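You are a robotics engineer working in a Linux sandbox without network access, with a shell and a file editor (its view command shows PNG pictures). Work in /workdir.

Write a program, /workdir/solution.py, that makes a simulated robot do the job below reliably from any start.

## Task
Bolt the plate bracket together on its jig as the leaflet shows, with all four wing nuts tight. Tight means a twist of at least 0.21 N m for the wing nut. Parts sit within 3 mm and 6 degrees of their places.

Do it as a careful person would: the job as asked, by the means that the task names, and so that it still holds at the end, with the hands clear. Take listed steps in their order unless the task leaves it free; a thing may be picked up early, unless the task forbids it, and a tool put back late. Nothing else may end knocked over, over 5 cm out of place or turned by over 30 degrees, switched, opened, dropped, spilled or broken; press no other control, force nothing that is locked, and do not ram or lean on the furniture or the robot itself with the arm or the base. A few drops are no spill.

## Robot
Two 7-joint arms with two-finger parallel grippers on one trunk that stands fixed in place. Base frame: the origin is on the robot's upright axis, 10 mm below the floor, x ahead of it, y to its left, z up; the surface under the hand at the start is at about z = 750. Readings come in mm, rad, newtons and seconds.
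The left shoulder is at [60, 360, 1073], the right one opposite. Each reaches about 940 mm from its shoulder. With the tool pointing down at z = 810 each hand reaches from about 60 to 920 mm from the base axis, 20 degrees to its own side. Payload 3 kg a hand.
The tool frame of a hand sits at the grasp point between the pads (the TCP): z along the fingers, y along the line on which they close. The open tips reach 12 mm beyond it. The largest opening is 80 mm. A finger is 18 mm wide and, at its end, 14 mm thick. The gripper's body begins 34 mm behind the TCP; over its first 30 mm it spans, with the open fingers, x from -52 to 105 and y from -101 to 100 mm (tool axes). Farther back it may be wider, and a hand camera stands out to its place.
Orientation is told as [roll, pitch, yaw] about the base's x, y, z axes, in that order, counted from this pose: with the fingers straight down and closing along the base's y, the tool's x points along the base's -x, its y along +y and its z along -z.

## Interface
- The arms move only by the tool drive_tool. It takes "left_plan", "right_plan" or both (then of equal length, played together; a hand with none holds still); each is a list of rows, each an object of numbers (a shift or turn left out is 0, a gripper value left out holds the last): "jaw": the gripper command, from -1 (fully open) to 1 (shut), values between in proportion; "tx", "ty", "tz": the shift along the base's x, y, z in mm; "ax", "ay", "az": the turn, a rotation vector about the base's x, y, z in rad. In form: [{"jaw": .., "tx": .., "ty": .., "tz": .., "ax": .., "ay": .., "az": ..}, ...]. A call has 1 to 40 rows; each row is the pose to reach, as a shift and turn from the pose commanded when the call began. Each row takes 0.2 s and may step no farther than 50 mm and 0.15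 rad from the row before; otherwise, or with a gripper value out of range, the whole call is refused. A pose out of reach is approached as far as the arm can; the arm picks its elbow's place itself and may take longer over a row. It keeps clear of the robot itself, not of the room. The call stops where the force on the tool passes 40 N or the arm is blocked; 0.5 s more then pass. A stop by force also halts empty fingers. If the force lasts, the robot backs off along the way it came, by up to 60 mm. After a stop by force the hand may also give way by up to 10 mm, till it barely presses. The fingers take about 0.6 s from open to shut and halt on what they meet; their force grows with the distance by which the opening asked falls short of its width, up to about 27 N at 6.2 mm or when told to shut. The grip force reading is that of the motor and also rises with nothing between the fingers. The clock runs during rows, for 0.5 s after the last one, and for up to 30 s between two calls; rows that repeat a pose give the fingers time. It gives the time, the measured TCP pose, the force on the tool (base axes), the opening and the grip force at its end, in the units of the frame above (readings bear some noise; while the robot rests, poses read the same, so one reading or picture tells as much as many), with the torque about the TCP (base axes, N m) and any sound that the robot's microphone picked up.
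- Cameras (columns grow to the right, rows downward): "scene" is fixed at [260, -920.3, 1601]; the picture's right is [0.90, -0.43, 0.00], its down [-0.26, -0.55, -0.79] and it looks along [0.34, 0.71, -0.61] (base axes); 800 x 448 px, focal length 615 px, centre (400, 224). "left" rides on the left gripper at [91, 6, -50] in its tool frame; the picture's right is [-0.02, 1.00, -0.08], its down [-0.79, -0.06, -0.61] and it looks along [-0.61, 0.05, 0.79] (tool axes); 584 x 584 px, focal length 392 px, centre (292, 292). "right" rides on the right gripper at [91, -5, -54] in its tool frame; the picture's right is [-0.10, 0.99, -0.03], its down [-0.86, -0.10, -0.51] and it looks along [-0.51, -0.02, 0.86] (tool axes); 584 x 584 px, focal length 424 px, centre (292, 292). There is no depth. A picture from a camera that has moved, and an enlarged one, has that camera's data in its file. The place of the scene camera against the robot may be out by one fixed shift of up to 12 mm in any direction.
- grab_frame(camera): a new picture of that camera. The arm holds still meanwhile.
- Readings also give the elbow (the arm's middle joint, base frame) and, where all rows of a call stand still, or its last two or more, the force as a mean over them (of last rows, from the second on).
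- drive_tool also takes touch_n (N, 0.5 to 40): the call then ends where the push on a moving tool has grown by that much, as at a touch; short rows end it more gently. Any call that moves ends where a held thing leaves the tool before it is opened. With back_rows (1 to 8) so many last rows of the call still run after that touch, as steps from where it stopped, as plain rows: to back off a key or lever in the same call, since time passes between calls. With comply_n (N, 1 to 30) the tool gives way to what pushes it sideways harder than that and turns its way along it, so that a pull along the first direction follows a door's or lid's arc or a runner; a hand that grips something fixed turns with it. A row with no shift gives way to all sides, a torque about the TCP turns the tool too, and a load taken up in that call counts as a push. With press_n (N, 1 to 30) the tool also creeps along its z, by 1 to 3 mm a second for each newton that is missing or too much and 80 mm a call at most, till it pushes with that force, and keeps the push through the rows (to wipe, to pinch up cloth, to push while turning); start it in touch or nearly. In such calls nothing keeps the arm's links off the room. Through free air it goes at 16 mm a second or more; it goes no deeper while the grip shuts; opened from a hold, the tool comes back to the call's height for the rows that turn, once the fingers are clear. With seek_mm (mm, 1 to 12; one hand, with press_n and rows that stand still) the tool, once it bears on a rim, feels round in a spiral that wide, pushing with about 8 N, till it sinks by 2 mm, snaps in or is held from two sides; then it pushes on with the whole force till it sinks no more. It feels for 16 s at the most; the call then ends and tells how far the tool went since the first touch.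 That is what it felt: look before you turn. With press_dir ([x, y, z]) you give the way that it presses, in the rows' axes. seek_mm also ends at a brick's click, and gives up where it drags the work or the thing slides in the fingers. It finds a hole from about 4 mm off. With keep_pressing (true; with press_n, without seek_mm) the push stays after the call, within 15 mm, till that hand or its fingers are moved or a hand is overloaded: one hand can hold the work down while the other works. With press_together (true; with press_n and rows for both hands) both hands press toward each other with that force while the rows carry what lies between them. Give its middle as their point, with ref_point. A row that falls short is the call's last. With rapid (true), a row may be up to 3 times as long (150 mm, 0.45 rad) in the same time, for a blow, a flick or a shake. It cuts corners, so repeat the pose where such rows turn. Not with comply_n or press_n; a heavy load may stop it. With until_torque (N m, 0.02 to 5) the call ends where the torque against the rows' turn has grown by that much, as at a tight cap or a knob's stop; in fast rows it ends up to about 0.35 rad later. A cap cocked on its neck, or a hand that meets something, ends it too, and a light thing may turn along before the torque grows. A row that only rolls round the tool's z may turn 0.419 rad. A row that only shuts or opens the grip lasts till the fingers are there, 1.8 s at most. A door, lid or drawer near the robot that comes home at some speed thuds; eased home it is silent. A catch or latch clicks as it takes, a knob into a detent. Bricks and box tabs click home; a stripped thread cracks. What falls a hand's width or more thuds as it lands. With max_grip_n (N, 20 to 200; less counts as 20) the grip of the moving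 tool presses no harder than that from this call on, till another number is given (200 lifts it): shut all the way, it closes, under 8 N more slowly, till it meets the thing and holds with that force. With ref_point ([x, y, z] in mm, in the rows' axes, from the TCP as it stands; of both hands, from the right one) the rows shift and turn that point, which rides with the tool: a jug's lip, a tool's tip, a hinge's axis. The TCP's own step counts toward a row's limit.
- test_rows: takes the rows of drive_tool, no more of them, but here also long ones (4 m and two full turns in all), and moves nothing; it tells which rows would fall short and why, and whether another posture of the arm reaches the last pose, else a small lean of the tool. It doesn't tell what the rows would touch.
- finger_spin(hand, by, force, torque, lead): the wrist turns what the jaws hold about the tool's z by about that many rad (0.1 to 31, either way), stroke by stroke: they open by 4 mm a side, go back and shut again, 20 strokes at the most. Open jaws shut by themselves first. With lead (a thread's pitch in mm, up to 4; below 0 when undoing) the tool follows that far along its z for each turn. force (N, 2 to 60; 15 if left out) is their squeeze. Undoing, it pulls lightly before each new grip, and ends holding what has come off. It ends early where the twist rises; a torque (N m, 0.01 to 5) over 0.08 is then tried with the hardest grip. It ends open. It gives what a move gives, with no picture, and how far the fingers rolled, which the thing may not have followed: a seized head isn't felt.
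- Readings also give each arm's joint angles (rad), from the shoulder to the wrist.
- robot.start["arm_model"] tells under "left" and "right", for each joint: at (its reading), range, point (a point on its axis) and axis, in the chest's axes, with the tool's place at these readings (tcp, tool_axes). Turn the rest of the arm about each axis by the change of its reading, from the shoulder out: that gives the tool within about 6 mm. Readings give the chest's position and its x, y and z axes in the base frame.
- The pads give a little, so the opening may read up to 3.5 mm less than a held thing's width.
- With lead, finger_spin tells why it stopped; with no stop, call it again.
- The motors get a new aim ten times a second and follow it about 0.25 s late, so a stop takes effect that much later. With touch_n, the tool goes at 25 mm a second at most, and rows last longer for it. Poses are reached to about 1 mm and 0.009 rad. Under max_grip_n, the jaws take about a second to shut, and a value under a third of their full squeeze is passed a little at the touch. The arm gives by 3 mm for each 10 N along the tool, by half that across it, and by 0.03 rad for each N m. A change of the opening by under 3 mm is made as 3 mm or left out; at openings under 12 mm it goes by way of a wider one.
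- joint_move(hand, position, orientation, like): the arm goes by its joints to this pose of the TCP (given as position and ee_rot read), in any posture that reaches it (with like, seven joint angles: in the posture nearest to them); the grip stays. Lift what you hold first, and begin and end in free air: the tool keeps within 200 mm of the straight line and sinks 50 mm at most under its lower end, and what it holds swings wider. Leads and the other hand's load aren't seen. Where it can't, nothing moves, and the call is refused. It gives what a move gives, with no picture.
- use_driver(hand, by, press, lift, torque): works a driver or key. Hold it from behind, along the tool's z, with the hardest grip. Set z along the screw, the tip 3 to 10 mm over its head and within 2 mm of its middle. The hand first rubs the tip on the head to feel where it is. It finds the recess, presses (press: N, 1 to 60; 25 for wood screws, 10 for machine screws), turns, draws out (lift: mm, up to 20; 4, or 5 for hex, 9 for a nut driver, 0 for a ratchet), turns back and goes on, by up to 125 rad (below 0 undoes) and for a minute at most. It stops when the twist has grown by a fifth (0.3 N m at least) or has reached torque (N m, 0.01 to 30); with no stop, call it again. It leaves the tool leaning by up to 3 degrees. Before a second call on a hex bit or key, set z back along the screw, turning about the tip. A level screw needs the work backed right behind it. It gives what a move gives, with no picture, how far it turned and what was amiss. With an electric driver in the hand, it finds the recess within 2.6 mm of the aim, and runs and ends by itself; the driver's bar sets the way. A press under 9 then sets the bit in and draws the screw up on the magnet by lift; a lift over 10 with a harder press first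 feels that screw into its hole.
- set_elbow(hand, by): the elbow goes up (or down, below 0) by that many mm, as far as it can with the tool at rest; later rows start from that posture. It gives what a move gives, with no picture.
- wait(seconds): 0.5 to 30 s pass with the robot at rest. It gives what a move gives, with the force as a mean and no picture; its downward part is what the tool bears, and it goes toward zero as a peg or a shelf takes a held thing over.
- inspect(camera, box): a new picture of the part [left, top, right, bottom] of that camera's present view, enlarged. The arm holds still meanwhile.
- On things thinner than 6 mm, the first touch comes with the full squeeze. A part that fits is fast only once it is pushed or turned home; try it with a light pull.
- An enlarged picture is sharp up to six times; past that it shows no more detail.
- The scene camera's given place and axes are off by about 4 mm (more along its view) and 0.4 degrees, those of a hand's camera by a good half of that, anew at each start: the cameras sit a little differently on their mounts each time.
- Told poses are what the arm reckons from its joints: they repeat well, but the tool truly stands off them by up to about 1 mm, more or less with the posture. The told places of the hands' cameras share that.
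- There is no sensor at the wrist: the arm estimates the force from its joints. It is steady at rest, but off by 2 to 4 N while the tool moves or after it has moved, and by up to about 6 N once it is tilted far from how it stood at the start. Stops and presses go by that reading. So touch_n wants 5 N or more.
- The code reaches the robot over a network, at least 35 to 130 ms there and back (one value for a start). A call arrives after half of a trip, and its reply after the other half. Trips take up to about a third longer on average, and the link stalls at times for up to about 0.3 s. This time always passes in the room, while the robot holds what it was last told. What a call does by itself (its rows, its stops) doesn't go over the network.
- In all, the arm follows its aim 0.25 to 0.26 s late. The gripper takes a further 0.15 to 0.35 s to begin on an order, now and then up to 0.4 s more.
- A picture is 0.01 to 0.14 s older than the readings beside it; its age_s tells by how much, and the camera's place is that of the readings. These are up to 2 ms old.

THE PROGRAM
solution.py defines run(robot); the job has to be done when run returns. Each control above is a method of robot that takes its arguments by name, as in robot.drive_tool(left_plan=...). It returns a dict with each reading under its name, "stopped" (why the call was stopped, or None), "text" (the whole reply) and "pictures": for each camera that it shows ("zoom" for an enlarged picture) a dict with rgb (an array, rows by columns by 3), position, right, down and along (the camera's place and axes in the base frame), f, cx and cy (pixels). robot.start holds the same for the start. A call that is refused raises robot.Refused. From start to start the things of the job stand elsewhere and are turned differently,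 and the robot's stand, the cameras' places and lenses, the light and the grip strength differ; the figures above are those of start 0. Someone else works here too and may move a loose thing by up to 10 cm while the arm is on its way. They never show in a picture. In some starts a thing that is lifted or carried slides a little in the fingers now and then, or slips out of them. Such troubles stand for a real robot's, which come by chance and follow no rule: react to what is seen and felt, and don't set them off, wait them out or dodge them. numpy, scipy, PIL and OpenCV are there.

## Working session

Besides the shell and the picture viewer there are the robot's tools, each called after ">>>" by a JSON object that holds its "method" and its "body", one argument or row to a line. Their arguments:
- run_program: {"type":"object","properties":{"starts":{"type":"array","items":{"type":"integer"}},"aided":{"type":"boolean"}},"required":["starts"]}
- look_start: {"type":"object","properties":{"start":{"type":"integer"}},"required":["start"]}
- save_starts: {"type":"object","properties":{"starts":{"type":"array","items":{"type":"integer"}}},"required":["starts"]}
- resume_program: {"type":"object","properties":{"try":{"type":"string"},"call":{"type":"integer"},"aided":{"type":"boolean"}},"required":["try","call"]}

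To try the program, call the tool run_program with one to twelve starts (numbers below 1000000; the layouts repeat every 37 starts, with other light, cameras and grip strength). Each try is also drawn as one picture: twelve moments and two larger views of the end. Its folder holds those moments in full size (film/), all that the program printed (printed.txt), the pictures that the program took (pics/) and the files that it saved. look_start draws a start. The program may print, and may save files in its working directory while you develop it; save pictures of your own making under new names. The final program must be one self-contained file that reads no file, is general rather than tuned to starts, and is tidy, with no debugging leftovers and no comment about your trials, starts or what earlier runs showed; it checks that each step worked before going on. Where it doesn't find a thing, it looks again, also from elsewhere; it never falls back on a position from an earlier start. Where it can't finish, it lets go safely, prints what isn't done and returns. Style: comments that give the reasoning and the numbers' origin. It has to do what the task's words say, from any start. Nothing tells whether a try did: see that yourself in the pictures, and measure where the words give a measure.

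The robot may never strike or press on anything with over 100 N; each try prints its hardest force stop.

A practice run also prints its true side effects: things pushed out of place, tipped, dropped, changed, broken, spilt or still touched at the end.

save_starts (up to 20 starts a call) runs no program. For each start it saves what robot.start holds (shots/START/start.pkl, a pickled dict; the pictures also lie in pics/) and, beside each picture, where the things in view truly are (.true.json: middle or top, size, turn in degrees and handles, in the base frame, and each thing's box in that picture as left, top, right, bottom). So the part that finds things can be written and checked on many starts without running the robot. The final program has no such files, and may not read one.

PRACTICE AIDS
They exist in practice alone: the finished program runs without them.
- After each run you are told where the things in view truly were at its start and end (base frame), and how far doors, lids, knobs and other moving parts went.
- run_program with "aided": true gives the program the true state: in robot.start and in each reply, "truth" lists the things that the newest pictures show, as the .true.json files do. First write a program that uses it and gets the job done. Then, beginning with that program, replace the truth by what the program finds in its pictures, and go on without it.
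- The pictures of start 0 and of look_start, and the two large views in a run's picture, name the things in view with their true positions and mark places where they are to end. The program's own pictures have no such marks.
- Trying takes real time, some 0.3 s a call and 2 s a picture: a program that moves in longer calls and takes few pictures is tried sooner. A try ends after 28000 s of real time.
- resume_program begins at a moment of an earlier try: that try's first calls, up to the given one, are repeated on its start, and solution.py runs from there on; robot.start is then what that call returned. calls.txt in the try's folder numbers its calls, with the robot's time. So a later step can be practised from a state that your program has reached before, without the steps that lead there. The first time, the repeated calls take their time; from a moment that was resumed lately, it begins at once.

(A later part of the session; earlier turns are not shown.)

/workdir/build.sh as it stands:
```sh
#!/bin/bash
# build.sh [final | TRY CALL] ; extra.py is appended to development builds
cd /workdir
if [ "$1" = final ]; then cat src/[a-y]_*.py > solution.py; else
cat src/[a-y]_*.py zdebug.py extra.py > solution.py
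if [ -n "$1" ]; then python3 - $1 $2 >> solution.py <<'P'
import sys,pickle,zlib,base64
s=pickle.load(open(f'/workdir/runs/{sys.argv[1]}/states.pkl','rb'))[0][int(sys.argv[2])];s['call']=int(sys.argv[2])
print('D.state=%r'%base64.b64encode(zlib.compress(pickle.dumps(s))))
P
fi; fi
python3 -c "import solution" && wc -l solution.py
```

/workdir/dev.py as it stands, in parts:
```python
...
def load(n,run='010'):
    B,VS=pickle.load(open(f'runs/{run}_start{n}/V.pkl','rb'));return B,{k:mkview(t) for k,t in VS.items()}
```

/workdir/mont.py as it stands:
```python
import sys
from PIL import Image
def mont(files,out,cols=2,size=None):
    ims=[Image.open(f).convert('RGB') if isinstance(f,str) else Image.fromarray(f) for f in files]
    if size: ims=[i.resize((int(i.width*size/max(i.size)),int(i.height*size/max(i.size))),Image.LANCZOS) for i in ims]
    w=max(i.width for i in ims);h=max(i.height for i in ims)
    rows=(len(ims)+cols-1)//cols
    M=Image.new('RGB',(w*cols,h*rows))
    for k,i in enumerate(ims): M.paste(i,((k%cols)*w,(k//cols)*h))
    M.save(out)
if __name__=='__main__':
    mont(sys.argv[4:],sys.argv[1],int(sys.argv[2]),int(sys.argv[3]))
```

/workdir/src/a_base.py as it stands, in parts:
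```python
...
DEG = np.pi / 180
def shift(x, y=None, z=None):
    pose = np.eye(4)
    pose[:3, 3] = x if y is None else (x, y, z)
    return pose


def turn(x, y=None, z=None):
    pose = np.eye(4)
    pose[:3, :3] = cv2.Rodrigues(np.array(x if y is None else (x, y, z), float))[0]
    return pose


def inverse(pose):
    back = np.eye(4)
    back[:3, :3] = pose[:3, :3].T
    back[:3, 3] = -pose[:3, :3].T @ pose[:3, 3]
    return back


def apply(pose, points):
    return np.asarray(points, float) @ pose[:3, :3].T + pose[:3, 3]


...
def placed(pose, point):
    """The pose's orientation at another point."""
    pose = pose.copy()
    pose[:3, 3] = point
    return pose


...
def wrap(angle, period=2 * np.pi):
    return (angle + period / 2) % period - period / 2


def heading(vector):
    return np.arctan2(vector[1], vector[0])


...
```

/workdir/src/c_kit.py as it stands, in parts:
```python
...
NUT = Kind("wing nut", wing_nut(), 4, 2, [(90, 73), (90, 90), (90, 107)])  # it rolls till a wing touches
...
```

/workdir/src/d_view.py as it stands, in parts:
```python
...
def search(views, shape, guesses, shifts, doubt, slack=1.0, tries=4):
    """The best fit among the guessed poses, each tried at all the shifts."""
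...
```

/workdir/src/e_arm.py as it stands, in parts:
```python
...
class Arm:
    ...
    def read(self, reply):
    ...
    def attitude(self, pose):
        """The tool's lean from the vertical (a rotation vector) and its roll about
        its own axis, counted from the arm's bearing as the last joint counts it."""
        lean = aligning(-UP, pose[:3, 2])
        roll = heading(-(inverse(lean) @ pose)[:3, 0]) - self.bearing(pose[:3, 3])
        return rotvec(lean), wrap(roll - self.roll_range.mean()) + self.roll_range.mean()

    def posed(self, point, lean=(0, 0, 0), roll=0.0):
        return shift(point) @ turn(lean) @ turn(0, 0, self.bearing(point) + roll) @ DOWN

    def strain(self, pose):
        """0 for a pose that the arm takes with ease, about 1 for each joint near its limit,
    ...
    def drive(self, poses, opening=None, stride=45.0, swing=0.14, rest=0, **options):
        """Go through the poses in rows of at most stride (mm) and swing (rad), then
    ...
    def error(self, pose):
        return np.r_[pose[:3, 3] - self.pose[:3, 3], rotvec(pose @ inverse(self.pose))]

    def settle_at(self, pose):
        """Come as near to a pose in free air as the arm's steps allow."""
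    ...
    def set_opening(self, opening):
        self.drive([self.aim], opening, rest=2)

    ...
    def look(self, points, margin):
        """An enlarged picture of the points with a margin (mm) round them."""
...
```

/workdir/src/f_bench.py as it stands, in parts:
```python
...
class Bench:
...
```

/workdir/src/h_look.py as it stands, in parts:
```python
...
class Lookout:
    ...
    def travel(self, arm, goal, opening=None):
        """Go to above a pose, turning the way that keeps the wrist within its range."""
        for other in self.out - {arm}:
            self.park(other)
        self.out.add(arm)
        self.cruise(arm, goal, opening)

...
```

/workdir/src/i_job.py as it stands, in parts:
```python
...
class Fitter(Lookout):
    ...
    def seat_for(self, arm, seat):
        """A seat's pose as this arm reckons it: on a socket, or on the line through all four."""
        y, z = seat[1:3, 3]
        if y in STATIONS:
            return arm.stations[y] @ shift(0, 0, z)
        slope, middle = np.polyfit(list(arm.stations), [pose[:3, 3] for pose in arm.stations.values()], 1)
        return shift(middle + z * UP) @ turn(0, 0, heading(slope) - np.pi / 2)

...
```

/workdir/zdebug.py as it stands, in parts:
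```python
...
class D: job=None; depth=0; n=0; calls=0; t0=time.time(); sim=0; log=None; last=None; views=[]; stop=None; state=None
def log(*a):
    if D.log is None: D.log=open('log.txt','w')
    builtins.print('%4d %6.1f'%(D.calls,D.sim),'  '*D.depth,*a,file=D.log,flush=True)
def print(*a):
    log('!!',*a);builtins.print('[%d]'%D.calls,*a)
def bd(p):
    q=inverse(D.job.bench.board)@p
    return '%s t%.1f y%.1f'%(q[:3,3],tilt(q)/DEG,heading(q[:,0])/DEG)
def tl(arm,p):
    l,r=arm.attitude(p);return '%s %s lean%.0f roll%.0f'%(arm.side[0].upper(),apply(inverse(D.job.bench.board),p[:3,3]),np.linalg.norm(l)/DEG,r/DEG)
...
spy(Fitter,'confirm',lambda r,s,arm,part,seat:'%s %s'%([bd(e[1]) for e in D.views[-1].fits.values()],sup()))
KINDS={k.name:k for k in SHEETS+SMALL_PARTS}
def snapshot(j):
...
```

View /workdir/tmp/m.jpg

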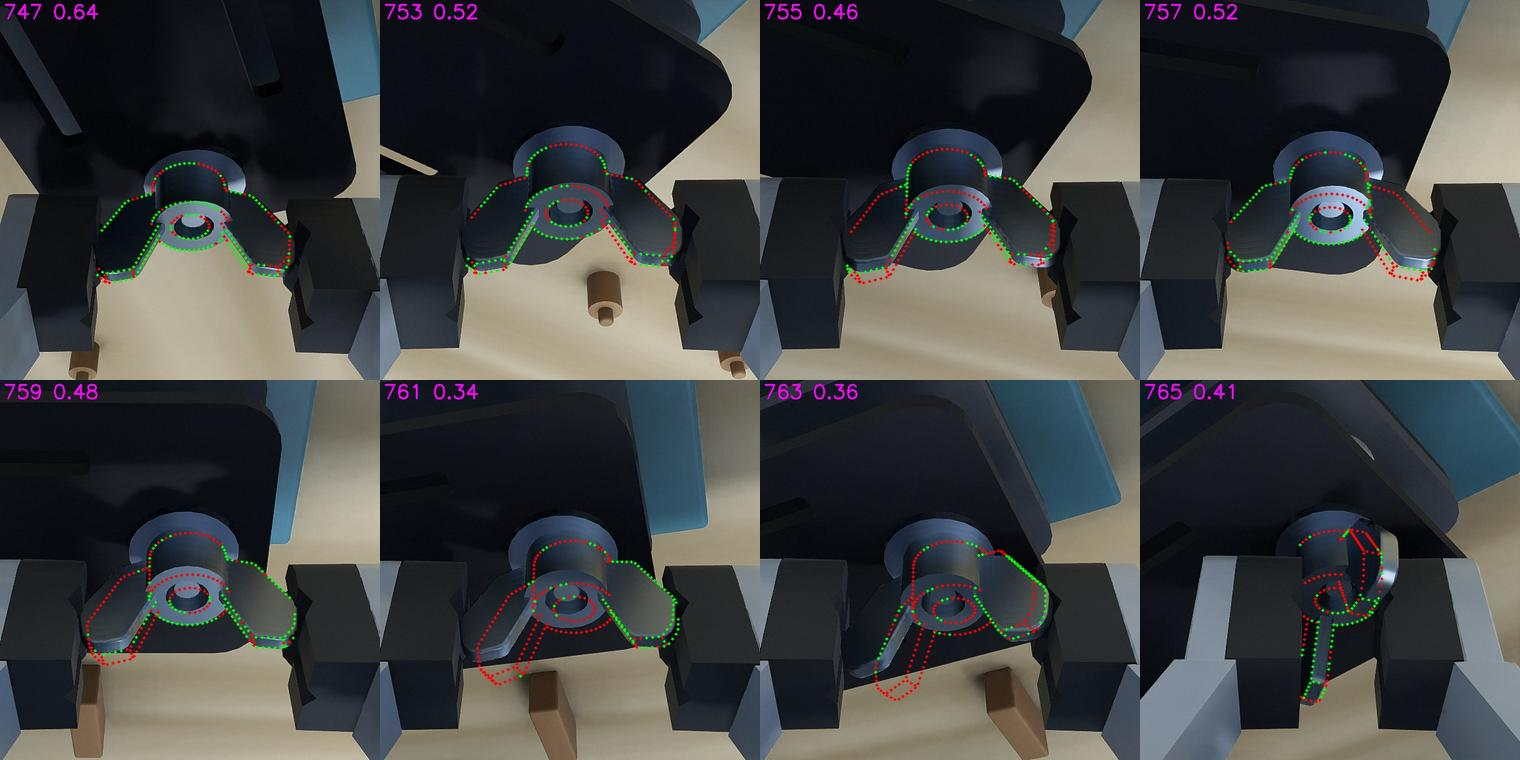

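View /workdir/runs/015_start19/film.png

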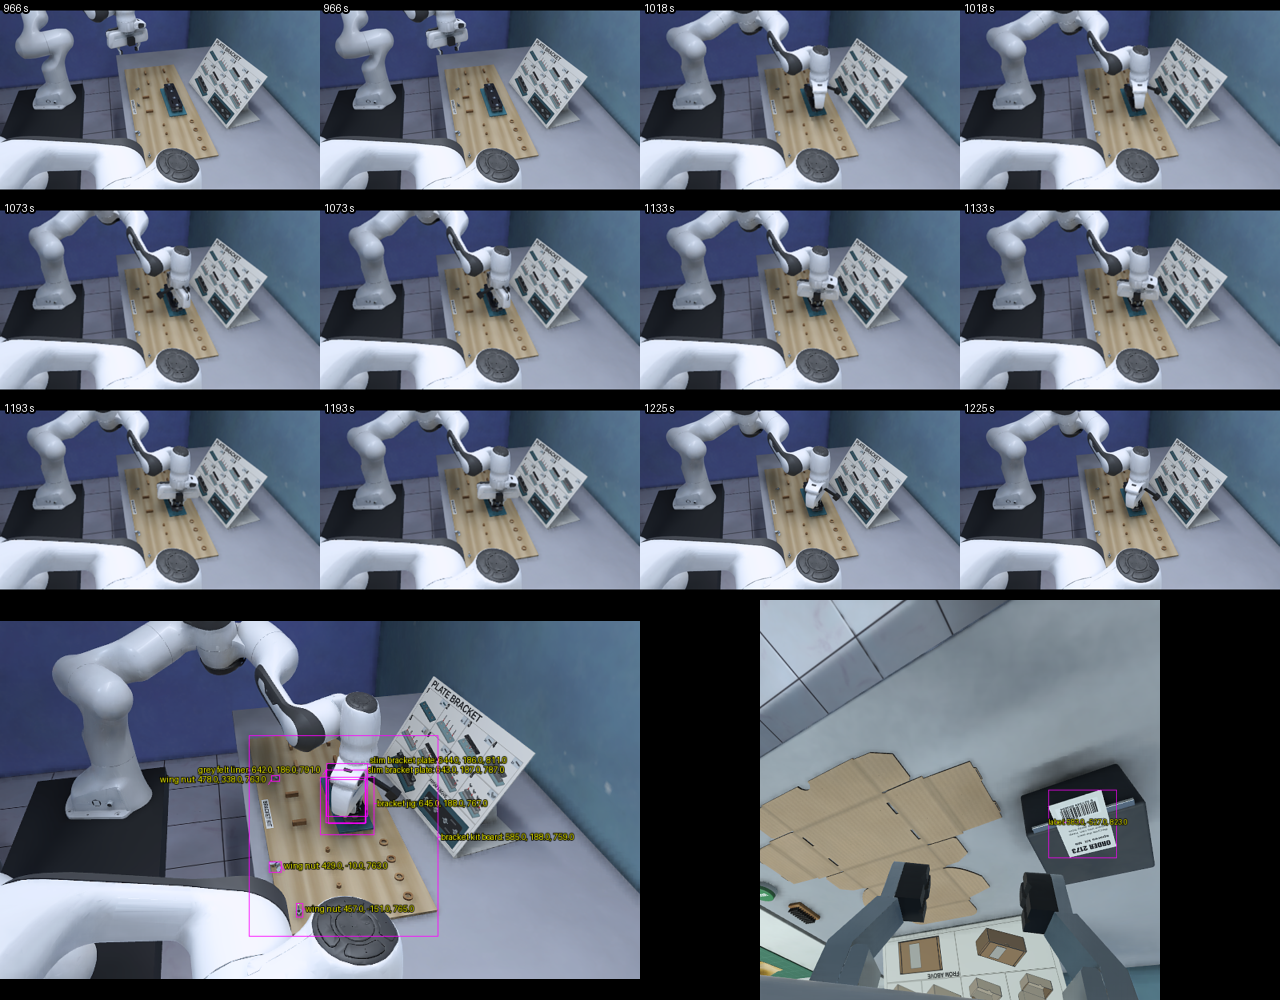

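```bash
cd /workdir && cat > extra.py <<'E'
def screw(self,arm,grip,tool,entry):
    seat=self.seat_for(arm,shift(0,-30,50.2))
    def see(n):
        v=arm.look(apply(seat,NUT.shape.corners),14)
        g=[shift(0,0,z)@seat@turn(0,0,a*DEG) for a in range(0,180,10) for z in range(0,7,2)]
        p,s=search([v],NUT.shape,g,np.zeros((1,3)),(.3,.3,2,.05,.05,.1))
        log(n,'nut',bd(p),round(float(s),2),'tool',tl(arm,arm.pose),'rel %.1f'%(wrap(heading(p[:,0])-heading(arm.pose[:,0]),np.pi)/DEG),arm.force,arm.torque[2],arm.width,arm.reply['left_grasp_force'],'real %.0f'%(time.time()-D.t0))
        return p
    def rolls(p,a,dz=0,sw=.4):
        n=int(np.ceil(abs(a)/sw))
        return [shift(0,0,dz*f)@p@turn(0,0,a*f) for f in np.arange(1,n+1)/n]
    def roll(a,dz=0,sw=.4,op=None,**k):
        return arm.drive(rolls(arm.aim,a,dz,sw),op,swing=.41,**k)
    roll(-(arm.roll_range[1]-.35-arm.attitude(arm.aim)[1]),rest=2)
    arm.drive([shift(0,0,-4)@arm.aim],stride=1,rest=2)
    see('touch')
    roll(5,-.8,.3,rest=2)
    arm.set_opening(42)
    p=see('first')
    arm.drive([shift(0,0,16)@arm.aim],rest=1)
    for k in range(14):
        top=arm.posed(placed(seat,np.r_[seat[:2,3],p[2,3]+31.5])[:3,3],(0,0,0),0.2)
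        top=top@turn(0,0,-wrap(heading(p[:,0])-heading(top[:,0]),np.pi))
        a=arm.attitude(arm.aim)[1]-arm.attitude(top)[1]
        arm.drive([placed(q,top[:3,3]) for q in rolls(arm.aim,a)],14,swing=.41,rest=1)
        p=see('above')
        low=shift(0,0,-9.5)@top
        if p[2,3]-seat[2,3]<.9: break
        R=rolls(low,3.7,-.5)
        arm.drive([low,low]+R+[R[-1],shift(0,0,10)@R[-1]],stride=5,swing=.41,rest=1)
        p=see('after')
    for j in range(3):
        arm.settle_at(top)
        arm.drive([shift(0,0,-9.5)@arm.aim],stride=5,rest=2);see('in');zero=[];hit=False
        for k in range(22):
            roll(12*DEG,-.033,rest=3);see('t')
            x=[l for l in arm.reply['text'].split('\n') if 'sound' in l or 'crack' in l]
            if x: log(x)
            if arm.width>23 or x: hit=True;break
            if arm.attitude(arm.aim)[1]<arm.roll_range[0]+.4: break
        roll(-.4,rest=2);see('back')
        arm.drive([shift(0,0,10)@arm.aim],stride=5,rest=2);p=see('out')
        if hit: break
        top=arm.posed(placed(seat,np.r_[seat[:2,3],seat[2,3]+31.5])[:3,3],(0,0,0),0.2)
        top=top@turn(0,0,-wrap(heading(p[:,0])-heading(top[:,0]),np.pi))
        a=arm.attitude(arm.aim)[1]-arm.attitude(top)[1]
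        arm.drive([placed(q,top[:3,3]) for q in rolls(arm.aim,a)],14,swing=.41,rest=1)
    raise SystemExit
Fitter.screw=screw
_steps=lambda:[0]*15+[(NUT,shift(0,-30,50.2))]
E
./build.sh 011_start19 610
```

```text
1626 solution.py
```

>>> {"method": "resume_program", "body": {
  "try": "011_start19",
  "call": 610
}}

```text
start 19: the program ran to its end; ended at 1038 s after 36 calls; force stops 0; side effects: none; picture: runs/016_start19/film.png
truly, at the start (base frame, mm): slim bracket plate middle [507.0, 191.0, 772.0], turned 90.0 degrees; grey felt liner middle [603.0, 386.0, 773.0], turned 174.0 degrees; slim bracket plate middle [605.0, 498.0, 772.0], turned -165.0 degrees; long bolt middle [432.0, 56.0, 776.0], turned -131.0 degrees; white spacer middle [683.0, -124.0, 764.0], turned 27.0 degrees; wide washer middle [558.0, 18.0, 767.0], turned -105.0 degrees; long bolt middle [592.0, -128.0, 776.0], turned -161.0 degrees; white spacer middle [654.0, -155.0, 764.0], turned -158.0 degrees; wide washer middle [558.0, -40.0, 767.0], turned 101.0 degrees; long bolt middle [598.0, 47.0, 776.0], turned 32.0 degrees; white spacer middle [615.0, -38.0, 764.0], turned -145.0 degrees; wide washer middle [556.0, -98.0, 767.0], turned 92.0 degrees; long bolt middle [699.0, 46.0, 776.0], turned 18.0 degrees; white spacer middle [603.0, -162.0, 764.0], turned 101.0 degrees; wide washer middle [556.0, -156.0, 767.0], turned 87.0 degrees; wing nut middle [477.0, 336.0, 763.0], turned -130.0 degrees
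truly, at the end (base frame, mm): slim bracket plate middle [645.0, 188.0, 780.0], turned 89.0 degrees; grey felt liner middle [644.0, 187.0, 784.0], turned 89.0 degrees; slim bracket plate middle [645.0, 188.0, 804.0], turned 89.0 degrees; long bolt middle [645.0, 217.0, 794.0], turned -150.0 degrees; wide washer middle [646.0, 277.0, 806.0], turned -76.0 degrees; long bolt middle [644.0, 158.0, 794.0], turned -159.0 degrees; wide washer middle [646.0, 218.0, 806.0], turned 119.0 degrees; long bolt middle [644.0, 98.0, 794.0], turned 29.0 degrees; white spacer middle [644.0, 98.0, 795.0], turned -136.0 degrees; wide washer middle [644.0, 98.0, 807.0], turned 103.0 degrees; long bolt middle [646.0, 278.0, 794.0], turned -30.0 degrees; wide washer middle [645.0, 159.0, 806.0], turned 129.0 degrees; wing nut middle [478.0, 338.0, 763.0], turned -130.0 degrees; wing nut middle [429.0, -11.0, 763.0], turned -53.0 degrees; wing nut middle [457.0, -152.0, 765.0], turned 82.0 degrees; wing nut middle [645.0, 159.0, 819.0], turned 63.0 degrees
[646] est=1)
    ~~~~~~~~~^^^^^^^^^^^^^^^^^^^^^^^^^^^^^^^^^^^^^^^^^^^^^^^^^^^^^^^^^^^^^^^^^^^^^
  File "solution.py", line 629, in drive
    stopped = self.read(self.robot.drive_tool(**{self.side + "_plan": rows}, **options))
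                        ~~~~~~~~~~~~~~~~~~~~~^^^^^^^^^^^^^^^^^^^^^^^^^^^^^^^^^^^^^^^^^^
  File "solution.py", line 1495, in f
    D.calls+=1;r=getattr(s.r,n)(**k);D.sim=r.get('time_s',D.sim)
                 ~~~~~~~~~~~~~~^^^^^
           ~~~~~~~~~~~~^^
Refused: row 1 steps farther than a row can; nothing moved

[646] fitted 15 real 210
```

```bash
cd /workdir; sed -n '/line_up/,$p' runs/016_start19/log.txt | tr -s ' ' | cut -c1-200
```

```text
 626 1003.9 line_up -> part at [ 0.17 -30.22 59.21] t0.2 y14.9 (0.2s)
 629 1008.0 touch nut [ -0.16 -30.54 57.32] t1.8 y-1.1 0.43 tool L [ 0.9 -27.91 72.88] lean1 roll98 rel -80.3 [-0.1 1.6 0.8] -0.12 31.3 39.1 real 72
 632 1014.6 first nut [ -0.06 -30.44 55.58] t0.5 y71.1 0.9 tool L [ -0.59 -29.52 71.28] lean1 roll-189 rel -81.2 [1.3 1.3 0.8] -0.1 42.5 0.0 real 128
 635 1019.3 above nut [ 0.04 -30.32 55.39] t0.6 y69.9 0.85 tool L [ 0.59 -27.9 87.58] lean1 roll88 rel -0.1 [ 0.9 1.6 -2.1] -0.2 14.4 0.1 real 131
 637 1023.5 after nut [ -0.51 -29.87 54.28] t2.2 y60.4 0.58 tool L [ 0.29 -27.81 87.68] lean0 roll-123 rel 22.4 [1.2 1.1 0.1] -0.2 13.7 0.0 real 155
 639 1026.4 above nut [ -0.44 -30.15 56.35] t1.3 y64.6 0.86 tool L [ 0.29 -27.71 86.48] lean0 roll78 rel 5.3 [1.6 1.7 1. ] -0.12 13.7 0.1 real 158
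 641 1030.6 after nut [ -0.6 -29.86 53.97] t1.4 y61.4 0.74 tool L [ 0.59 -27.8 86.08] lean0 roll-134 rel 34.1 [ 2.4 2.1 -0.5] -0.25 13.7 0.0 real 182
 643 1033.6 above nut [ -0.11 -30.33 55.81] t1.4 y61.9 0.88 tool L [ 0.09 -27.81 86.28] lean0 roll79 rel 1.5 [-0.6 2.8 -1.7] -0.05 13.7 0.1 real 185
 645 1037.9 after nut [ -0. -30.14 50.9 ] t1.6 y70.2 0.46 tool L [ 0.69 -28. 85.78] lean0 roll-133 rel 41.9 [ 0.5 1.1 -0.3] -0.21 13.7 0.1 real 209
 646 1037.9 !! est=1)
 ~~~~~~~~~^^^^^^^^^^^^^^^^^^^^^^^^^^^^^^^^^^^^^^^^^^^^^^^^^^^^^^^^^^^^^^^^^^^^^
 File "solution.py", line 629, in drive
 stopped = self.read(self.robot.drive_tool(**{self.side + "_plan": rows}, **options))
 ~~~~~~~~~~~~~~~~~~~~~^^^^^^^^^^^^^^^^^^^^^^^^^^^^^^^^^^^^^^^^^^
 File "solution.py", line 1495, in f
 D.calls+=1;r=getattr(s.r,n)(**k);D.sim=r.get('time_s',D.sim)
 ~~~~~~~~~~~~~~^^^^^
 ~~~~~~~~~~~~^^
Refused: row 1 steps farther than a row can; nothing moved

 646 1037.9 !! fitted 15 real 210
```

```bash
cd /workdir && cat > extra.py <<'E'
def fb(self):
    arm=self.arms[0]
    def rolls(p,a,dz=0,sw=.4):
        n=int(np.ceil(abs(a)/sw))
        return [shift(0,0,dz*f)@p@turn(0,0,a*f) for f in np.arange(1,n+1)/n]
    def e(n): log(n,'roll %.0f'%(arm.attitude(arm.aim)[1]/DEG),arm.error(arm.aim)[:3],arm.error(arm.aim)[3:]/DEG,'elbow',arm.reply['left_elbow'],arm.torque[2])
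    def roll(a,dz=0,sw=.4):
        arm.drive(rolls(arm.aim,a,dz,sw),swing=.41,rest=2);e('sw%.2f'%sw)
    arm.drive([arm.posed(np.array([645,157,880.]),(0,0,0),-1)],rest=2);e('go')
    arm.drive([arm.aim],rest=5);e('rest')
    for a in (-2.6,5,-3.7,3.7,-3.7):roll(a)
    arm.drive([arm.aim],rest=5);e('rest')
    arm.drive([shift(0,0,5)@arm.aim],rest=2);e('up')
    for a in (3.7,-3.7):roll(a,sw=.13)
    arm.drive([arm.aim],rest=5);e('rest')
    for a in (3.7,-3.7):roll(a,-.5)
    arm.drive([shift(30,0,0)@arm.aim,arm.aim],rest=2);e('there and back')
    for k in range(8):
        arm.drive([shift(0,.3,0)@arm.aim],rest=2);e('y+.3')
    raise SystemExit
Fitter.find_bench=fb
E
./build.sh
```

```text
1596 solution.py
```

>>> {"method": "run_program", "body": {
  "starts": [19]
}}

```text
start 19: the program ran to its end; ended at 55 s after 23 calls; force stops 0; side effects: none; picture: runs/017_start19/film.png
truly, at the start (base frame, mm): slim bracket plate middle [507.0, 191.0, 772.0], turned 90.0 degrees; grey felt liner middle [603.0, 386.0, 773.0], turned 174.0 degrees; slim bracket plate middle [605.0, 498.0, 772.0], turned -165.0 degrees; long bolt middle [432.0, 56.0, 776.0], turned -131.0 degrees; white spacer middle [683.0, -124.0, 764.0], turned 27.0 degrees; wide washer middle [558.0, 18.0, 767.0], turned -105.0 degrees; long bolt middle [592.0, -128.0, 776.0], turned -161.0 degrees; white spacer middle [654.0, -155.0, 764.0], turned -158.0 degrees; wide washer middle [558.0, -40.0, 767.0], turned 101.0 degrees; long bolt middle [598.0, 47.0, 776.0], turned 32.0 degrees; white spacer middle [615.0, -38.0, 764.0], turned -145.0 degrees; wide washer middle [556.0, -98.0, 767.0], turned 92.0 degrees; long bolt middle [699.0, 46.0, 776.0], turned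 18.0 degrees; white spacer middle [603.0, -162.0, 764.0], turned 101.0 degrees; wide washer middle [556.0, -156.0, 767.0], turned 87.0 degrees; wing nut middle [477.0, 336.0, 763.0], turned -130.0 degrees
truly, at the end (base frame, mm): slim bracket plate middle [507.0, 191.0, 772.0], turned 90.0 degrees; grey felt liner middle [603.0, 386.0, 773.0], turned 174.0 degrees; slim bracket plate middle [605.0, 498.0, 772.0], turned -165.0 degrees; long bolt middle [432.0, 56.0, 776.0], turned -131.0 degrees; white spacer middle [683.0, -124.0, 764.0], turned 27.0 degrees; wide washer middle [558.0, 18.0, 767.0], turned -105.0 degrees; long bolt middle [592.0, -128.0, 776.0], turned -161.0 degrees; white spacer middle [654.0, -155.0, 764.0], turned -158.0 degrees; wide washer middle [558.0, -40.0, 767.0], turned 101.0 degrees; long bolt middle [598.0, 47.0, 776.0], turned 32.0 degrees; white spacer middle [615.0, -38.0, 764.0], turned -145.0 degrees; wide washer middle [556.0, -98.0, 767.0], turned 92.0 degrees; long bolt middle [699.0, 46.0, 776.0], turned 18.0 degrees; white spacer middle [603.0, -162.0, 764.0], turned 101.0 degrees; wide washer middle [556.0, -156.0, 767.0], turned 87.0 degrees; wing nut middle [477.0, 336.0, 763.0], turned -130.0 degrees
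[23] fitted 0 real 25
```

```bash
cd /workdir && cat runs/017_start19/log.txt | tr -s ' ' | cut -c1-200; grep -n "settle_at\|stopped" runs/016_start19/log.txt | cut -c1-200
```

```text
 1 3.0 go roll -57 [0.2 0.2 0.1] [-0.25 -0.18 -0.17] elbow [269.2, 307.9, 1318.1] -0.14
 2 4.8 rest roll -57 [0.3 0. 0. ] [-0.25 -0.18 -0.23] elbow [268.9, 308.9, 1318.0] -0.14
 3 7.1 sw0.40 roll 92 [-0.1 -0.4 -0.1] [ 0.13 -0.16 0.06] elbow [252.1, 259.0, 1317.1] -0.11
 4 10.7 sw0.40 roll -195 [ 0.4 -0.1 0.1] [0.03 0.25 0.18] elbow [287.1, 365.0, 1307.1] 0.03
 5 13.7 sw0.40 roll 17 [ 0.3 -0.2 0. ] [-0. -0.11 -0.06] elbow [261.0, 285.8, 1319.1] -0.02
 6 16.6 sw0.40 roll -195 [-0.4 -0.6 0. ] [ 0.03 0.25 -0.05] elbow [288.1, 365.9, 1307.2] -0.19
 7 19.6 sw0.40 roll 17 [-0.2 0. 0.4] [-0.11 0. -0.17] elbow [261.0, 281.9, 1319.0] -0.08
 8 21.4 rest roll 17 [-0.2 -0.1 0.3] [-0.11 0. -0.06] elbow [260.9, 283.1, 1319.0] -0.07
 9 22.6 up roll 17 [-0.2 0.1 -0.1] [-0.11 0. -0.06] elbow [258.1, 282.9, 1320.8] -0.16
 10 29.3 sw0.13 roll -195 [-0.1 -0.1 -0.1] [ 0.03 0.25 -0.05] elbow [285.0, 365.1, 1309.0] 0.05
 11 36.1 sw0.13 roll 17 [-0.2 0.2 0. ] [0. 0.11 0.06] elbow [258.9, 284.9, 1321.0] -0.03
 12 37.9 rest roll 17 [-0.2 0.2 0. ] [0. 0.11 0.06] elbow [258.9, 284.9, 1321.0] -0.03
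 13 40.9 sw0.40 roll -195 [0.2 0.1 0.4] [-0.13 -0.19 -0.05] elbow [286.0, 362.0, 1308.9] -0.1
 14 43.8 sw0.40 roll 17 [-0.6 -0.1 -0.1] [ 0.01 0.23 -0.06] elbow [259.0, 286.1, 1321.1] -0.22
 15 45.2 there and back roll 17 [-0.1 -0.1 0. ] [0.01 0.23 0.06] elbow [259.0, 286.1, 1321.1] -0.07
 16 46.4 y+.3 roll 17 [-0.2 0.2 -0.1] [0.01 0.23 0.06] elbow [259.0, 286.1, 1321.1] -0.09
 17 47.5 y+.3 roll 17 [-0.2 0.5 -0.1] [0.01 0.23 0.06] elbow [259.0, 286.1, 1321.1] -0.07
 18 48.7 y+.3 roll 17 [-0.3 -0.1 -0.1] [0.01 0.23 0.06] elbow [259.0, 286.1, 1321.1] -0.13
 19 49.9 y+.3 roll 17 [-0.3 0.2 -0.1] [0.01 0.23 0.06] elbow [259.0, 286.1, 1321.1] -0.13
 20 51.0 y+.3 roll 17 [-0.3 0.6 -0.1] [0.01 0.23 0.06] elbow [259.0, 286.1, 1321.1] -0.13
 21 52.2 y+.3 roll 17 [-0.4 -0.3 -0.1] [0.01 0.23 0.06] elbow [258.9, 286.9, 1321.1] -0.14
 22 53.4 y+.3 roll 17 [-0.4 0.1 -0.1] [0.01 0.23 0.06] elbow [258.9, 286.9, 1321.1] -0.14
 23 54.6 y+.3 roll 17 [-0.4 0.4 -0.1] [0.01 0.23 0.06] elbow [258.9, 286.9, 1321.1] -0.14
 23 54.6 !! fitted 0 real 25
15: 626 1003.9    settle_at -> [-0.23 -0.01  0.38] [ 0.15 -0.19  0.06] (0.0s)
28:    stopped = self.read(self.robot.drive_tool(**{self.side + "_plan": rows}, **options))
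```

```bash
cd /workdir && for r in 013 014 016; do sed -n '8,/line_up/p' runs/${r}_start19/log.txt | tr -s ' ' | cut -c1-200; done; python3 - <<'E'
exec(open('/workdir/dev.py').read())
S,P=pickle.load(open('runs/011_start19/states.pkl','rb'))
s=S[610]
for a in s['arms']:
    print({y:apply(inverse(s['board']),p[:3,3]) for y,p in a[1].items()})
E
```

```text
 616 983.8 move -> fit wing nut at [-183.96 -0.26 0.03] t0.3 y112.5 cost 0.10 grip 0.00 L [-183.97 -0.32 16.83] lean0 roll45 (0.1s)
 616 983.8 pick 
 620 994.0 . drive_tool {'touch_n': 8.0} F [-0.1, 2.2, -1.0] T [-0.22, 0.03, -0.1] w 40.0 at [-184.17 -0.14 16.73] 
 620 994.0 lower -> -0.10 L [-183.97 -0.32 16.83] lean0 roll45 (0.0s)
 622 997.3 pick -> w 31.3 hold [-0.12 0.02 16.6 ] (0.1s)
 623 1001.7 check_hold w 31.3
 624 1001.7 check_hold -> [-0. -0.13 -0.6 ] [-0.06 -0.19 0.14] [0.89] (0.0s)
 626 1004.3 settle_at -> [ 0.14 -0.52 -0.28] [ 0.07 0.32 -0.03] (0.0s)
 626 1004.3 line_up -> part at [ -0.1 -90.3 59.8] t0.3 y0.2 (0.2s)
 616 984.1 move -> fit wing nut at [-184.02 0.13 0.07] t0.6 y112.4 cost 0.10 grip 0.00 L [-183.99 0.01 16.86] lean0 roll45 (0.1s)
 616 984.1 pick 
 620 994.2 . drive_tool {'touch_n': 8.0} F [0.3, 2.3, -0.9] T [-0.18, 0.09, 0.0] w 40.0 at [-183.97 0.06 16.03] 
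 620 994.2 lower -> -0.84 L [-183.99 0.01 16.86] lean0 roll45 (0.0s)
 622 997.5 pick -> w 31.3 hold [-0. 0.05 15.96] (0.1s)
 623 1001.9 check_hold w 31.3
 624 1001.9 check_hold -> [ 0.4 -0.06 -0.08] [ 0.03 -0.03 -0.42] [0.91] (0.0s)
 628 1006.8 settle_at -> [ 0.4 0.55 -0.22] [-0.08 0.22 0.13] (0.0s)
 628 1006.8 line_up -> part at [ -0.36 -90.62 59.72] t0.2 y0.0 (0.2s)
 616 983.8 move -> fit wing nut at [-184.06 0.16 0.09] t0.8 y112.4 cost 0.09 grip 0.00 L [-184.1 -0. 16.89] lean0 roll45 (0.1s)
 616 983.8 pick 
 620 994.0 . drive_tool {'touch_n': 8.0} F [0.0, 2.2, -1.3] T [-0.21, 0.02, -0.04] w 40.0 at [-184.07 -0.34 15.93] 
 620 994.0 lower -> -0.96 L [-184.1 -0. 16.89] lean0 roll45 (0.0s)
 622 997.3 pick -> w 31.3 hold [-0.09 0.1 15.74] (0.1s)
 623 1001.3 check_hold w 31.3
 624 1001.3 check_hold -> [ 0.29 -0.04 -0.16] [ 0.16 0.08 -0.7 ] [0.89] (0.0s)
 626 1003.9 settle_at -> [-0.23 -0.01 0.38] [ 0.15 -0.19 0.06] (0.0s)
 626 1003.9 line_up -> part at [ 0.17 -30.22 59.21] t0.2 y14.9 (0.2s)
{-90.0: array([ -0.3  , -90.328,   0.4  ]), -30.0: array([ -0.143, -30.321,   0.49 ]), 30.0: array([-0.008, 29.634,  0.196]), 90.0: array([ 0.117, 89.701,  0.157])}
{-90.0: array([ -0.243, -90.334,   0.6  ]), -30.0: array([  0.027, -30.443,   0.456])}
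```

```bash
cd /workdir && cat > extra.py <<'E'
def fb(self):
    rng=np.random.default_rng(1)
    self.bench=Bench(shift(700,0,790),shift(1100,0,790))
    for arm in self.arms:
      n=0
      while n<12:
        p=np.array([rng.uniform(400,680),arm.shoulder[1]*rng.uniform(-.2,1),850])
        g=arm.posed(p,np.r_[rng.normal(size=2)*.3*(n%3==2),0],rng.uniform(*arm.roll_range))
        if not np.isfinite(arm.strain(g)): continue
        n+=1;E=[]
        def e(): E.append('%s %.1f e%.0f'%(arm.error(arm.aim)[:3].round(1),np.abs(arm.error(arm.aim)[3:]/DEG).max(),arm.reply[arm.side+'_elbow'][1]))
        self.travel(arm,g);e()
        arm.drive([shift(0,0,-11)@arm.aim],stride=12,rest=2);e()
        arm.drive([arm.aim],rest=2);e()
        arm.drive([arm.aim],rest=2);e()
        log(arm.side[0],p[:2].round(),'r%.0f'%(arm.attitude(g)[1]/DEG),'|'.join(E))
    raise SystemExit
Fitter.find_bench=fb
E
./build.sh
```

```text
1593 solution.py
```

>>> {"method": "run_program", "body": {
  "starts": [19]
}}

```text
start 19: the program ran to its end; ended at 192 s after 99 calls; force stops 0; side effects: none; picture: runs/018_start19/film.png
truly, at the start (base frame, mm): slim bracket plate middle [507.0, 191.0, 772.0], turned 90.0 degrees; grey felt liner middle [603.0, 386.0, 773.0], turned 174.0 degrees; slim bracket plate middle [605.0, 498.0, 772.0], turned -165.0 degrees; long bolt middle [432.0, 56.0, 776.0], turned -131.0 degrees; white spacer middle [683.0, -124.0, 764.0], turned 27.0 degrees; wide washer middle [558.0, 18.0, 767.0], turned -105.0 degrees; long bolt middle [592.0, -128.0, 776.0], turned -161.0 degrees; white spacer middle [654.0, -155.0, 764.0], turned -158.0 degrees; wide washer middle [558.0, -40.0, 767.0], turned 101.0 degrees; long bolt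 middle [598.0, 47.0, 776.0], turned 32.0 degrees; white spacer middle [615.0, -38.0, 764.0], turned -145.0 degrees; wide washer middle [556.0, -98.0, 767.0], turned 92.0 degrees; long bolt middle [699.0, 46.0, 776.0], turned 18.0 degrees; white spacer middle [603.0, -162.0, 764.0], turned 101.0 degrees; wide washer middle [556.0, -156.0, 767.0], turned 87.0 degrees; wing nut middle [477.0, 336.0, 763.0], turned -130.0 degrees
truly, at the end (base frame, mm): slim bracket plate middle [507.0, 191.0, 772.0], turned 90.0 degrees; grey felt liner middle [603.0, 386.0, 773.0], turned 174.0 degrees; slim bracket plate middle [605.0, 498.0, 772.0], turned -165.0 degrees; long bolt middle [432.0, 56.0, 776.0], turned -131.0 degrees; white spacer middle [683.0, -124.0, 764.0], turned 27.0 degrees; wide washer middle [558.0, 18.0, 767.0], turned -105.0 degrees; long bolt middle [592.0, -128.0, 776.0], turned -161.0 degrees; white spacer middle [654.0, -155.0, 764.0], turned -158.0 degrees; wide washer middle [558.0, -40.0, 767.0], turned 101.0 degrees; long bolt middle [598.0, 47.0, 776.0], turned 32.0 degrees; white spacer middle [615.0, -38.0, 764.0], turned -145.0 degrees; wide washer middle [556.0, -98.0, 767.0], turned 92.0 degrees; long bolt middle [699.0, 46.0, 776.0], turned 18.0 degrees; white spacer middle [603.0, -162.0, 764.0], turned 101.0 degrees; wide washer middle [556.0, -156.0, 767.0], turned 87.0 degrees; wing nut middle [477.0, 336.0, 763.0], turned -130.0 degrees
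[99] fitted 0 real 81
```

```bash
cd /workdir && cat runs/018_start19/log.txt | tr -s ' ' | cut -c1-200
```

```text
 5 11.3 l [543. 339.] r-107 [-0.2 -0.6 0. ] 0.1 e348|[-0.1 -0.4 0.2] 0.1 e347|[-0.1 -0.4 0.1] 0.1 e347|[-0.1 -0.4 0.2] 0.1 e347
 9 17.0 l [611. 160.] r-110 [ 0.4 -0.2 0.4] 0.1 e298|[ 0.3 -0. 0.1] 0.1 e296|[ 0.3 -0. 0. ] 0.1 e296|[ 0.3 -0. 0. ] 0.1 e296
 13 22.7 l [527. -14.] r-123 [ 0.3 -0.3 -0. ] 0.1 e253|[ 0.5 -0.1 0.1] 0.2 e249|[ 0.4 -0.2 -0. ] 0.1 e249|[ 0.4 -0.2 -0. ] 0.1 e249
 17 30.8 l [544. -22.] r-8 [-0.3 -0.2 -0.1] 0.2 e209|[ 0.2 -0.2 0.2] 0.2 e206|[ 0.2 -0.2 0.2] 0.2 e206|[ 0.2 -0.2 0.2] 0.2 e206
 21 40.5 l [657. -55.] r-189 [0.1 0.3 0.1] 0.2 e240|[0. 0. 0.] 0.2 e239|[0. 0. 0.] 0.2 e239|[0. 0. 0.] 0.2 e239
 26 53.8 l [580. 296.] r66 [-0.2 -0.1 0. ] 0.2 e315|[ 0.1 -0.4 0. ] 0.2 e307|[ 0.1 -0.4 0. ] 0.1 e307|[ 0.1 -0.4 0. ] 0.1 e307
 30 59.2 l [543. 149.] r60 [-0.1 -0.2 0.1] 0.0 e264|[ 0.2 -0.1 0.6] 0.1 e259|[0.2 0. 0.5] 0.0 e259|[0.2 0. 0.5] 0.0 e259
 34 69.3 l [591. 268.] r-146 [-0.5 0.1 -0.3] 0.3 e335|[ 0.4 -0.1 0. ] 0.3 e335|[ 0.4 -0.1 0. ] 0.3 e335|[ 0.4 -0.1 0. ] 0.3 e335
 38 76.8 l [423. 297.] r-54 [-0.2 -0. -0.2] 0.3 e352|[ 0.1 -0.3 0. ] 0.2 e349|[ 0.1 -0.3 -0.1] 0.2 e349|[ 0.1 -0.3 0. ] 0.2 e349
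 42 84.3 l [477. -69.] r65 [-0.2 0.2 0.2] 0.1 e218|[-0.1 -0.3 0. ] 0.1 e215|[-0.1 -0.3 -0.2] 0.1 e215|[-0.1 -0.3 -0.1] 0.1 e215
 46 91.0 l [442. 136.] r-16 [ 0.3 -0.3 0. ] 0.1 e311|[0.3 0.1 0.1] 0.1 e307|[0.3 0.1 0.1] 0.1 e307|[0.3 0.1 0.1] 0.1 e307
 50 98.1 l [585. 34.] r64 [-0. 0.3 -0.2] 0.1 e226|[0.1 0.2 0.2] 0.1 e220|[-0. 0.2 0.2] 0.1 e220|[-0. 0.2 0.2] 0.1 e220
 55 108.8 r [ 418. -285.] r-15 [ 0.1 -0.1 0.5] 0.1 e-349|[ 0.2 0.1 -0.1] 0.1 e-347|[ 0.2 0.1 -0.2] 0.1 e-347|[ 0.2 0.1 -0.2] 0.1 e-347
 59 115.3 r [594. -5.] r-33 [0.4 0.5 0.3] 0.2 e-250|[0.5 0.5 0.1] 0.2 e-248|[0.4 0.5 0. ] 0.2 e-248|[0.4 0.5 0. ] 0.2 e-248
 63 124.6 r [518. 26.] r119 [ 0.5 0.5 -0.1] 0.2 e-294|[ 0.5 0.4 -0.1] 0.2 e-292|[ 0.5 0.4 -0.3] 0.2 e-292|[ 0.5 0.4 -0.2] 0.2 e-292
 67 130.1 r [ 583. -114.] r147 [0.1 0.5 0.3] 0.2 e-359|[-0. 0.4 0.3] 0.2 e-359|[-0. 0.4 0.3] 0.2 e-359|[-0. 0.4 0.3] 0.2 e-359
 71 140.2 r [ 496. -163.] r-39 [0.2 0.1 0. ] 0.1 e-318|[-0.2 0.2 -0.1] 0.1 e-317|[-0.1 0.2 -0.1] 0.1 e-317|[-0.1 0.2 -0.1] 0.1 e-317
 75 149.7 r [472. 40.] r110 [0.2 0.2 0.3] 0.2 e-292|[0.1 0.2 0.4] 0.2 e-290|[0.1 0.2 0.3] 0.2 e-290|[0.1 0.2 0.3] 0.2 e-290
 79 157.0 r [436. -91.] r31 [ 0.1 0.5 -0.2] 0.1 e-310|[ 0.8 0.1 -0.1] 0.1 e-309|[ 0.7 0.1 -0.1] 0.1 e-309|[ 0.7 0.1 -0.1] 0.1 e-309
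 83 162.9 r [ 564. -291.] r28 [-0.1 0.5 0.1] 0.1 e-359|[0.2 0.3 0.6] 0.1 e-360|[0.2 0.3 0.5] 0.1 e-360|[0.2 0.3 0.6] 0.1 e-360
 87 169.5 r [503. 25.] r-16 [ 0.6 -0. -0.3] 0.2 e-229|[0.4 0.4 0.1] 0.2 e-228|[ 0.4 0.4 -0. ] 0.2 e-228|[ 0.4 0.4 -0. ] 0.2 e-228
 91 178.2 r [ 488. -177.] r140 [ 0.1 -0. -0.2] 0.2 e-348|[ 0.4 -0.1 -0.4] 0.2 e-355|[ 0.4 -0. -0.5] 0.2 e-355|[ 0.4 -0. -0.5] 0.2 e-355
 95 185.9 r [ 613. -186.] r45 [ 0.4 0.3 -0.3] 0.2 e-342|[ 0.3 0.4 -0.2] 0.2 e-342|[ 0.3 0.4 -0.3] 0.2 e-342|[ 0.3 0.4 -0.3] 0.2 e-342
 99 191.6 r [ 422. -139.] r47 [0.5 0.6 0.2] 0.1 e-317|[ 0.9 -0.5 -0.1] 0.1 e-325|[ 0.9 -0.4 -0.2] 0.1 e-325|[ 0.9 -0.4 -0.2] 0.1 e-325
 99 191.6 !! fitted 0 real 81
```

```bash
cd /workdir && python3 - <<'E'
s=open('zdebug.py').read()
s=s.replace("KINDS={k.name","""_drive=Arm.drive
def drive(arm,poses,*a,**k):
    s=arm.aim;r=_drive(arm,poses,*a,**k);e=arm.error(poses[-1]);B=inverse(D.job.bench.board)
    if not hasattr(D,'trace'): D.trace=open('trace.txt','w')
    builtins.print(D.calls,'%.1f'%D.sim,arm.side[0],'at',apply(B,arm.pose[:3,3]).round(1),'r%.0f'%(arm.attitude(arm.pose)[1]/DEG),'step',(poses[-1]-s)[:3,3].round(1),'err',e[:3].round(1),(e[3:]/DEG).round(1),'F',arm.force,arm.torque[2],'w',arm.width,'STOP' if r else '',file=D.trace,flush=True)
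    return r
Arm.drive=drive
KINDS={k.name""")
open('zdebug.py','w').write(s)
E
cat > extra.py <<'E'
def screw(self,arm,grip,tool,entry):
    def rolls(p,a,dz=0,sw=.4):
        n=int(np.ceil(abs(a)/sw))
        return [shift(0,0,dz*f)@p@turn(0,0,a*f) for f in np.arange(1,n+1)/n]
    def roll(a,dz=0,sw=.4,op=None,**k):
        return arm.drive(rolls(arm.aim,a,dz,sw),op,swing=.41,**k)
    arm.drive([arm.aim],rest=5)
    roll(-(arm.roll_range[1]-.35-arm.attitude(arm.aim)[1]),rest=2)
    arm.drive([arm.aim],rest=5)
    for a in (1.6,1.6,1.6): roll(a,rest=2)
    for a in (-2.4,-2.4): roll(a,sw=.13,rest=2)
    arm.drive([shift(0,0,10)@arm.aim],rest=2)
    raise SystemExit
Fitter.screw=screw
_steps=lambda:[0]*15+[(NUT,shift(0,-30,50.2))]
E
./build.sh 011_start19 610
```

```text
1598 solution.py
```

>>> {"method": "resume_program", "body": {
  "try": "011_start19",
  "call": 610
}}

```text
start 19: the program ran to its end; ended at 1030 s after 27 calls; force stops 0; side effects: pb nut3 is still touched; picture: runs/019_start19/film.png
truly, at the start (base frame, mm): slim bracket plate middle [507.0, 191.0, 772.0], turned 90.0 degrees; grey felt liner middle [603.0, 386.0, 773.0], turned 174.0 degrees; slim bracket plate middle [605.0, 498.0, 772.0], turned -165.0 degrees; long bolt middle [432.0, 56.0, 776.0], turned -131.0 degrees; white spacer middle [683.0, -124.0, 764.0], turned 27.0 degrees; wide washer middle [558.0, 18.0, 767.0], turned -105.0 degrees; long bolt middle [592.0, -128.0, 776.0], turned -161.0 degrees; white spacer middle [654.0, -155.0, 764.0], turned -158.0 degrees; wide washer middle [558.0, -40.0, 767.0], turned 101.0 degrees; long bolt middle [598.0, 47.0, 776.0], turned 32.0 degrees; white spacer middle [615.0, -38.0, 764.0], turned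 -145.0 degrees; wide washer middle [556.0, -98.0, 767.0], turned 92.0 degrees; long bolt middle [699.0, 46.0, 776.0], turned 18.0 degrees; white spacer middle [603.0, -162.0, 764.0], turned 101.0 degrees; wide washer middle [556.0, -156.0, 767.0], turned 87.0 degrees; wing nut middle [477.0, 336.0, 763.0], turned -130.0 degrees
truly, at the end (base frame, mm): slim bracket plate middle [644.0, 187.0, 790.0], turned 89.0 degrees; grey felt liner middle [643.0, 187.0, 794.0], turned 89.0 degrees; slim bracket plate middle [644.0, 188.0, 813.0], turned 89.0 degrees; long bolt middle [645.0, 217.0, 794.0], turned -151.0 degrees; wide washer middle [645.0, 278.0, 807.0], turned -77.0 degrees; long bolt middle [644.0, 157.0, 806.0], turned -146.0 degrees; wide washer middle [645.0, 218.0, 813.0], turned 119.0 degrees; long bolt middle [643.0, 97.0, 794.0], turned 29.0 degrees; white spacer middle [642.0, 98.0, 813.0], turned -136.0 degrees; wide washer middle [642.0, 98.0, 825.0], turned 103.0 degrees; long bolt middle [645.0, 277.0, 794.0], turned -31.0 degrees; wide washer middle [644.0, 158.0, 819.0], turned 120.0 degrees; wing nut middle [478.0, 338.0, 763.0], turned -130.0 degrees; wing nut middle [429.0, -11.0, 763.0], turned -53.0 degrees; wing nut middle [457.0, -152.0, 765.0], turned 82.0 degrees; wing nut middle [644.0, 158.0, 833.0], turned 169.0 degrees
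[637] fitted 15 real 255
```

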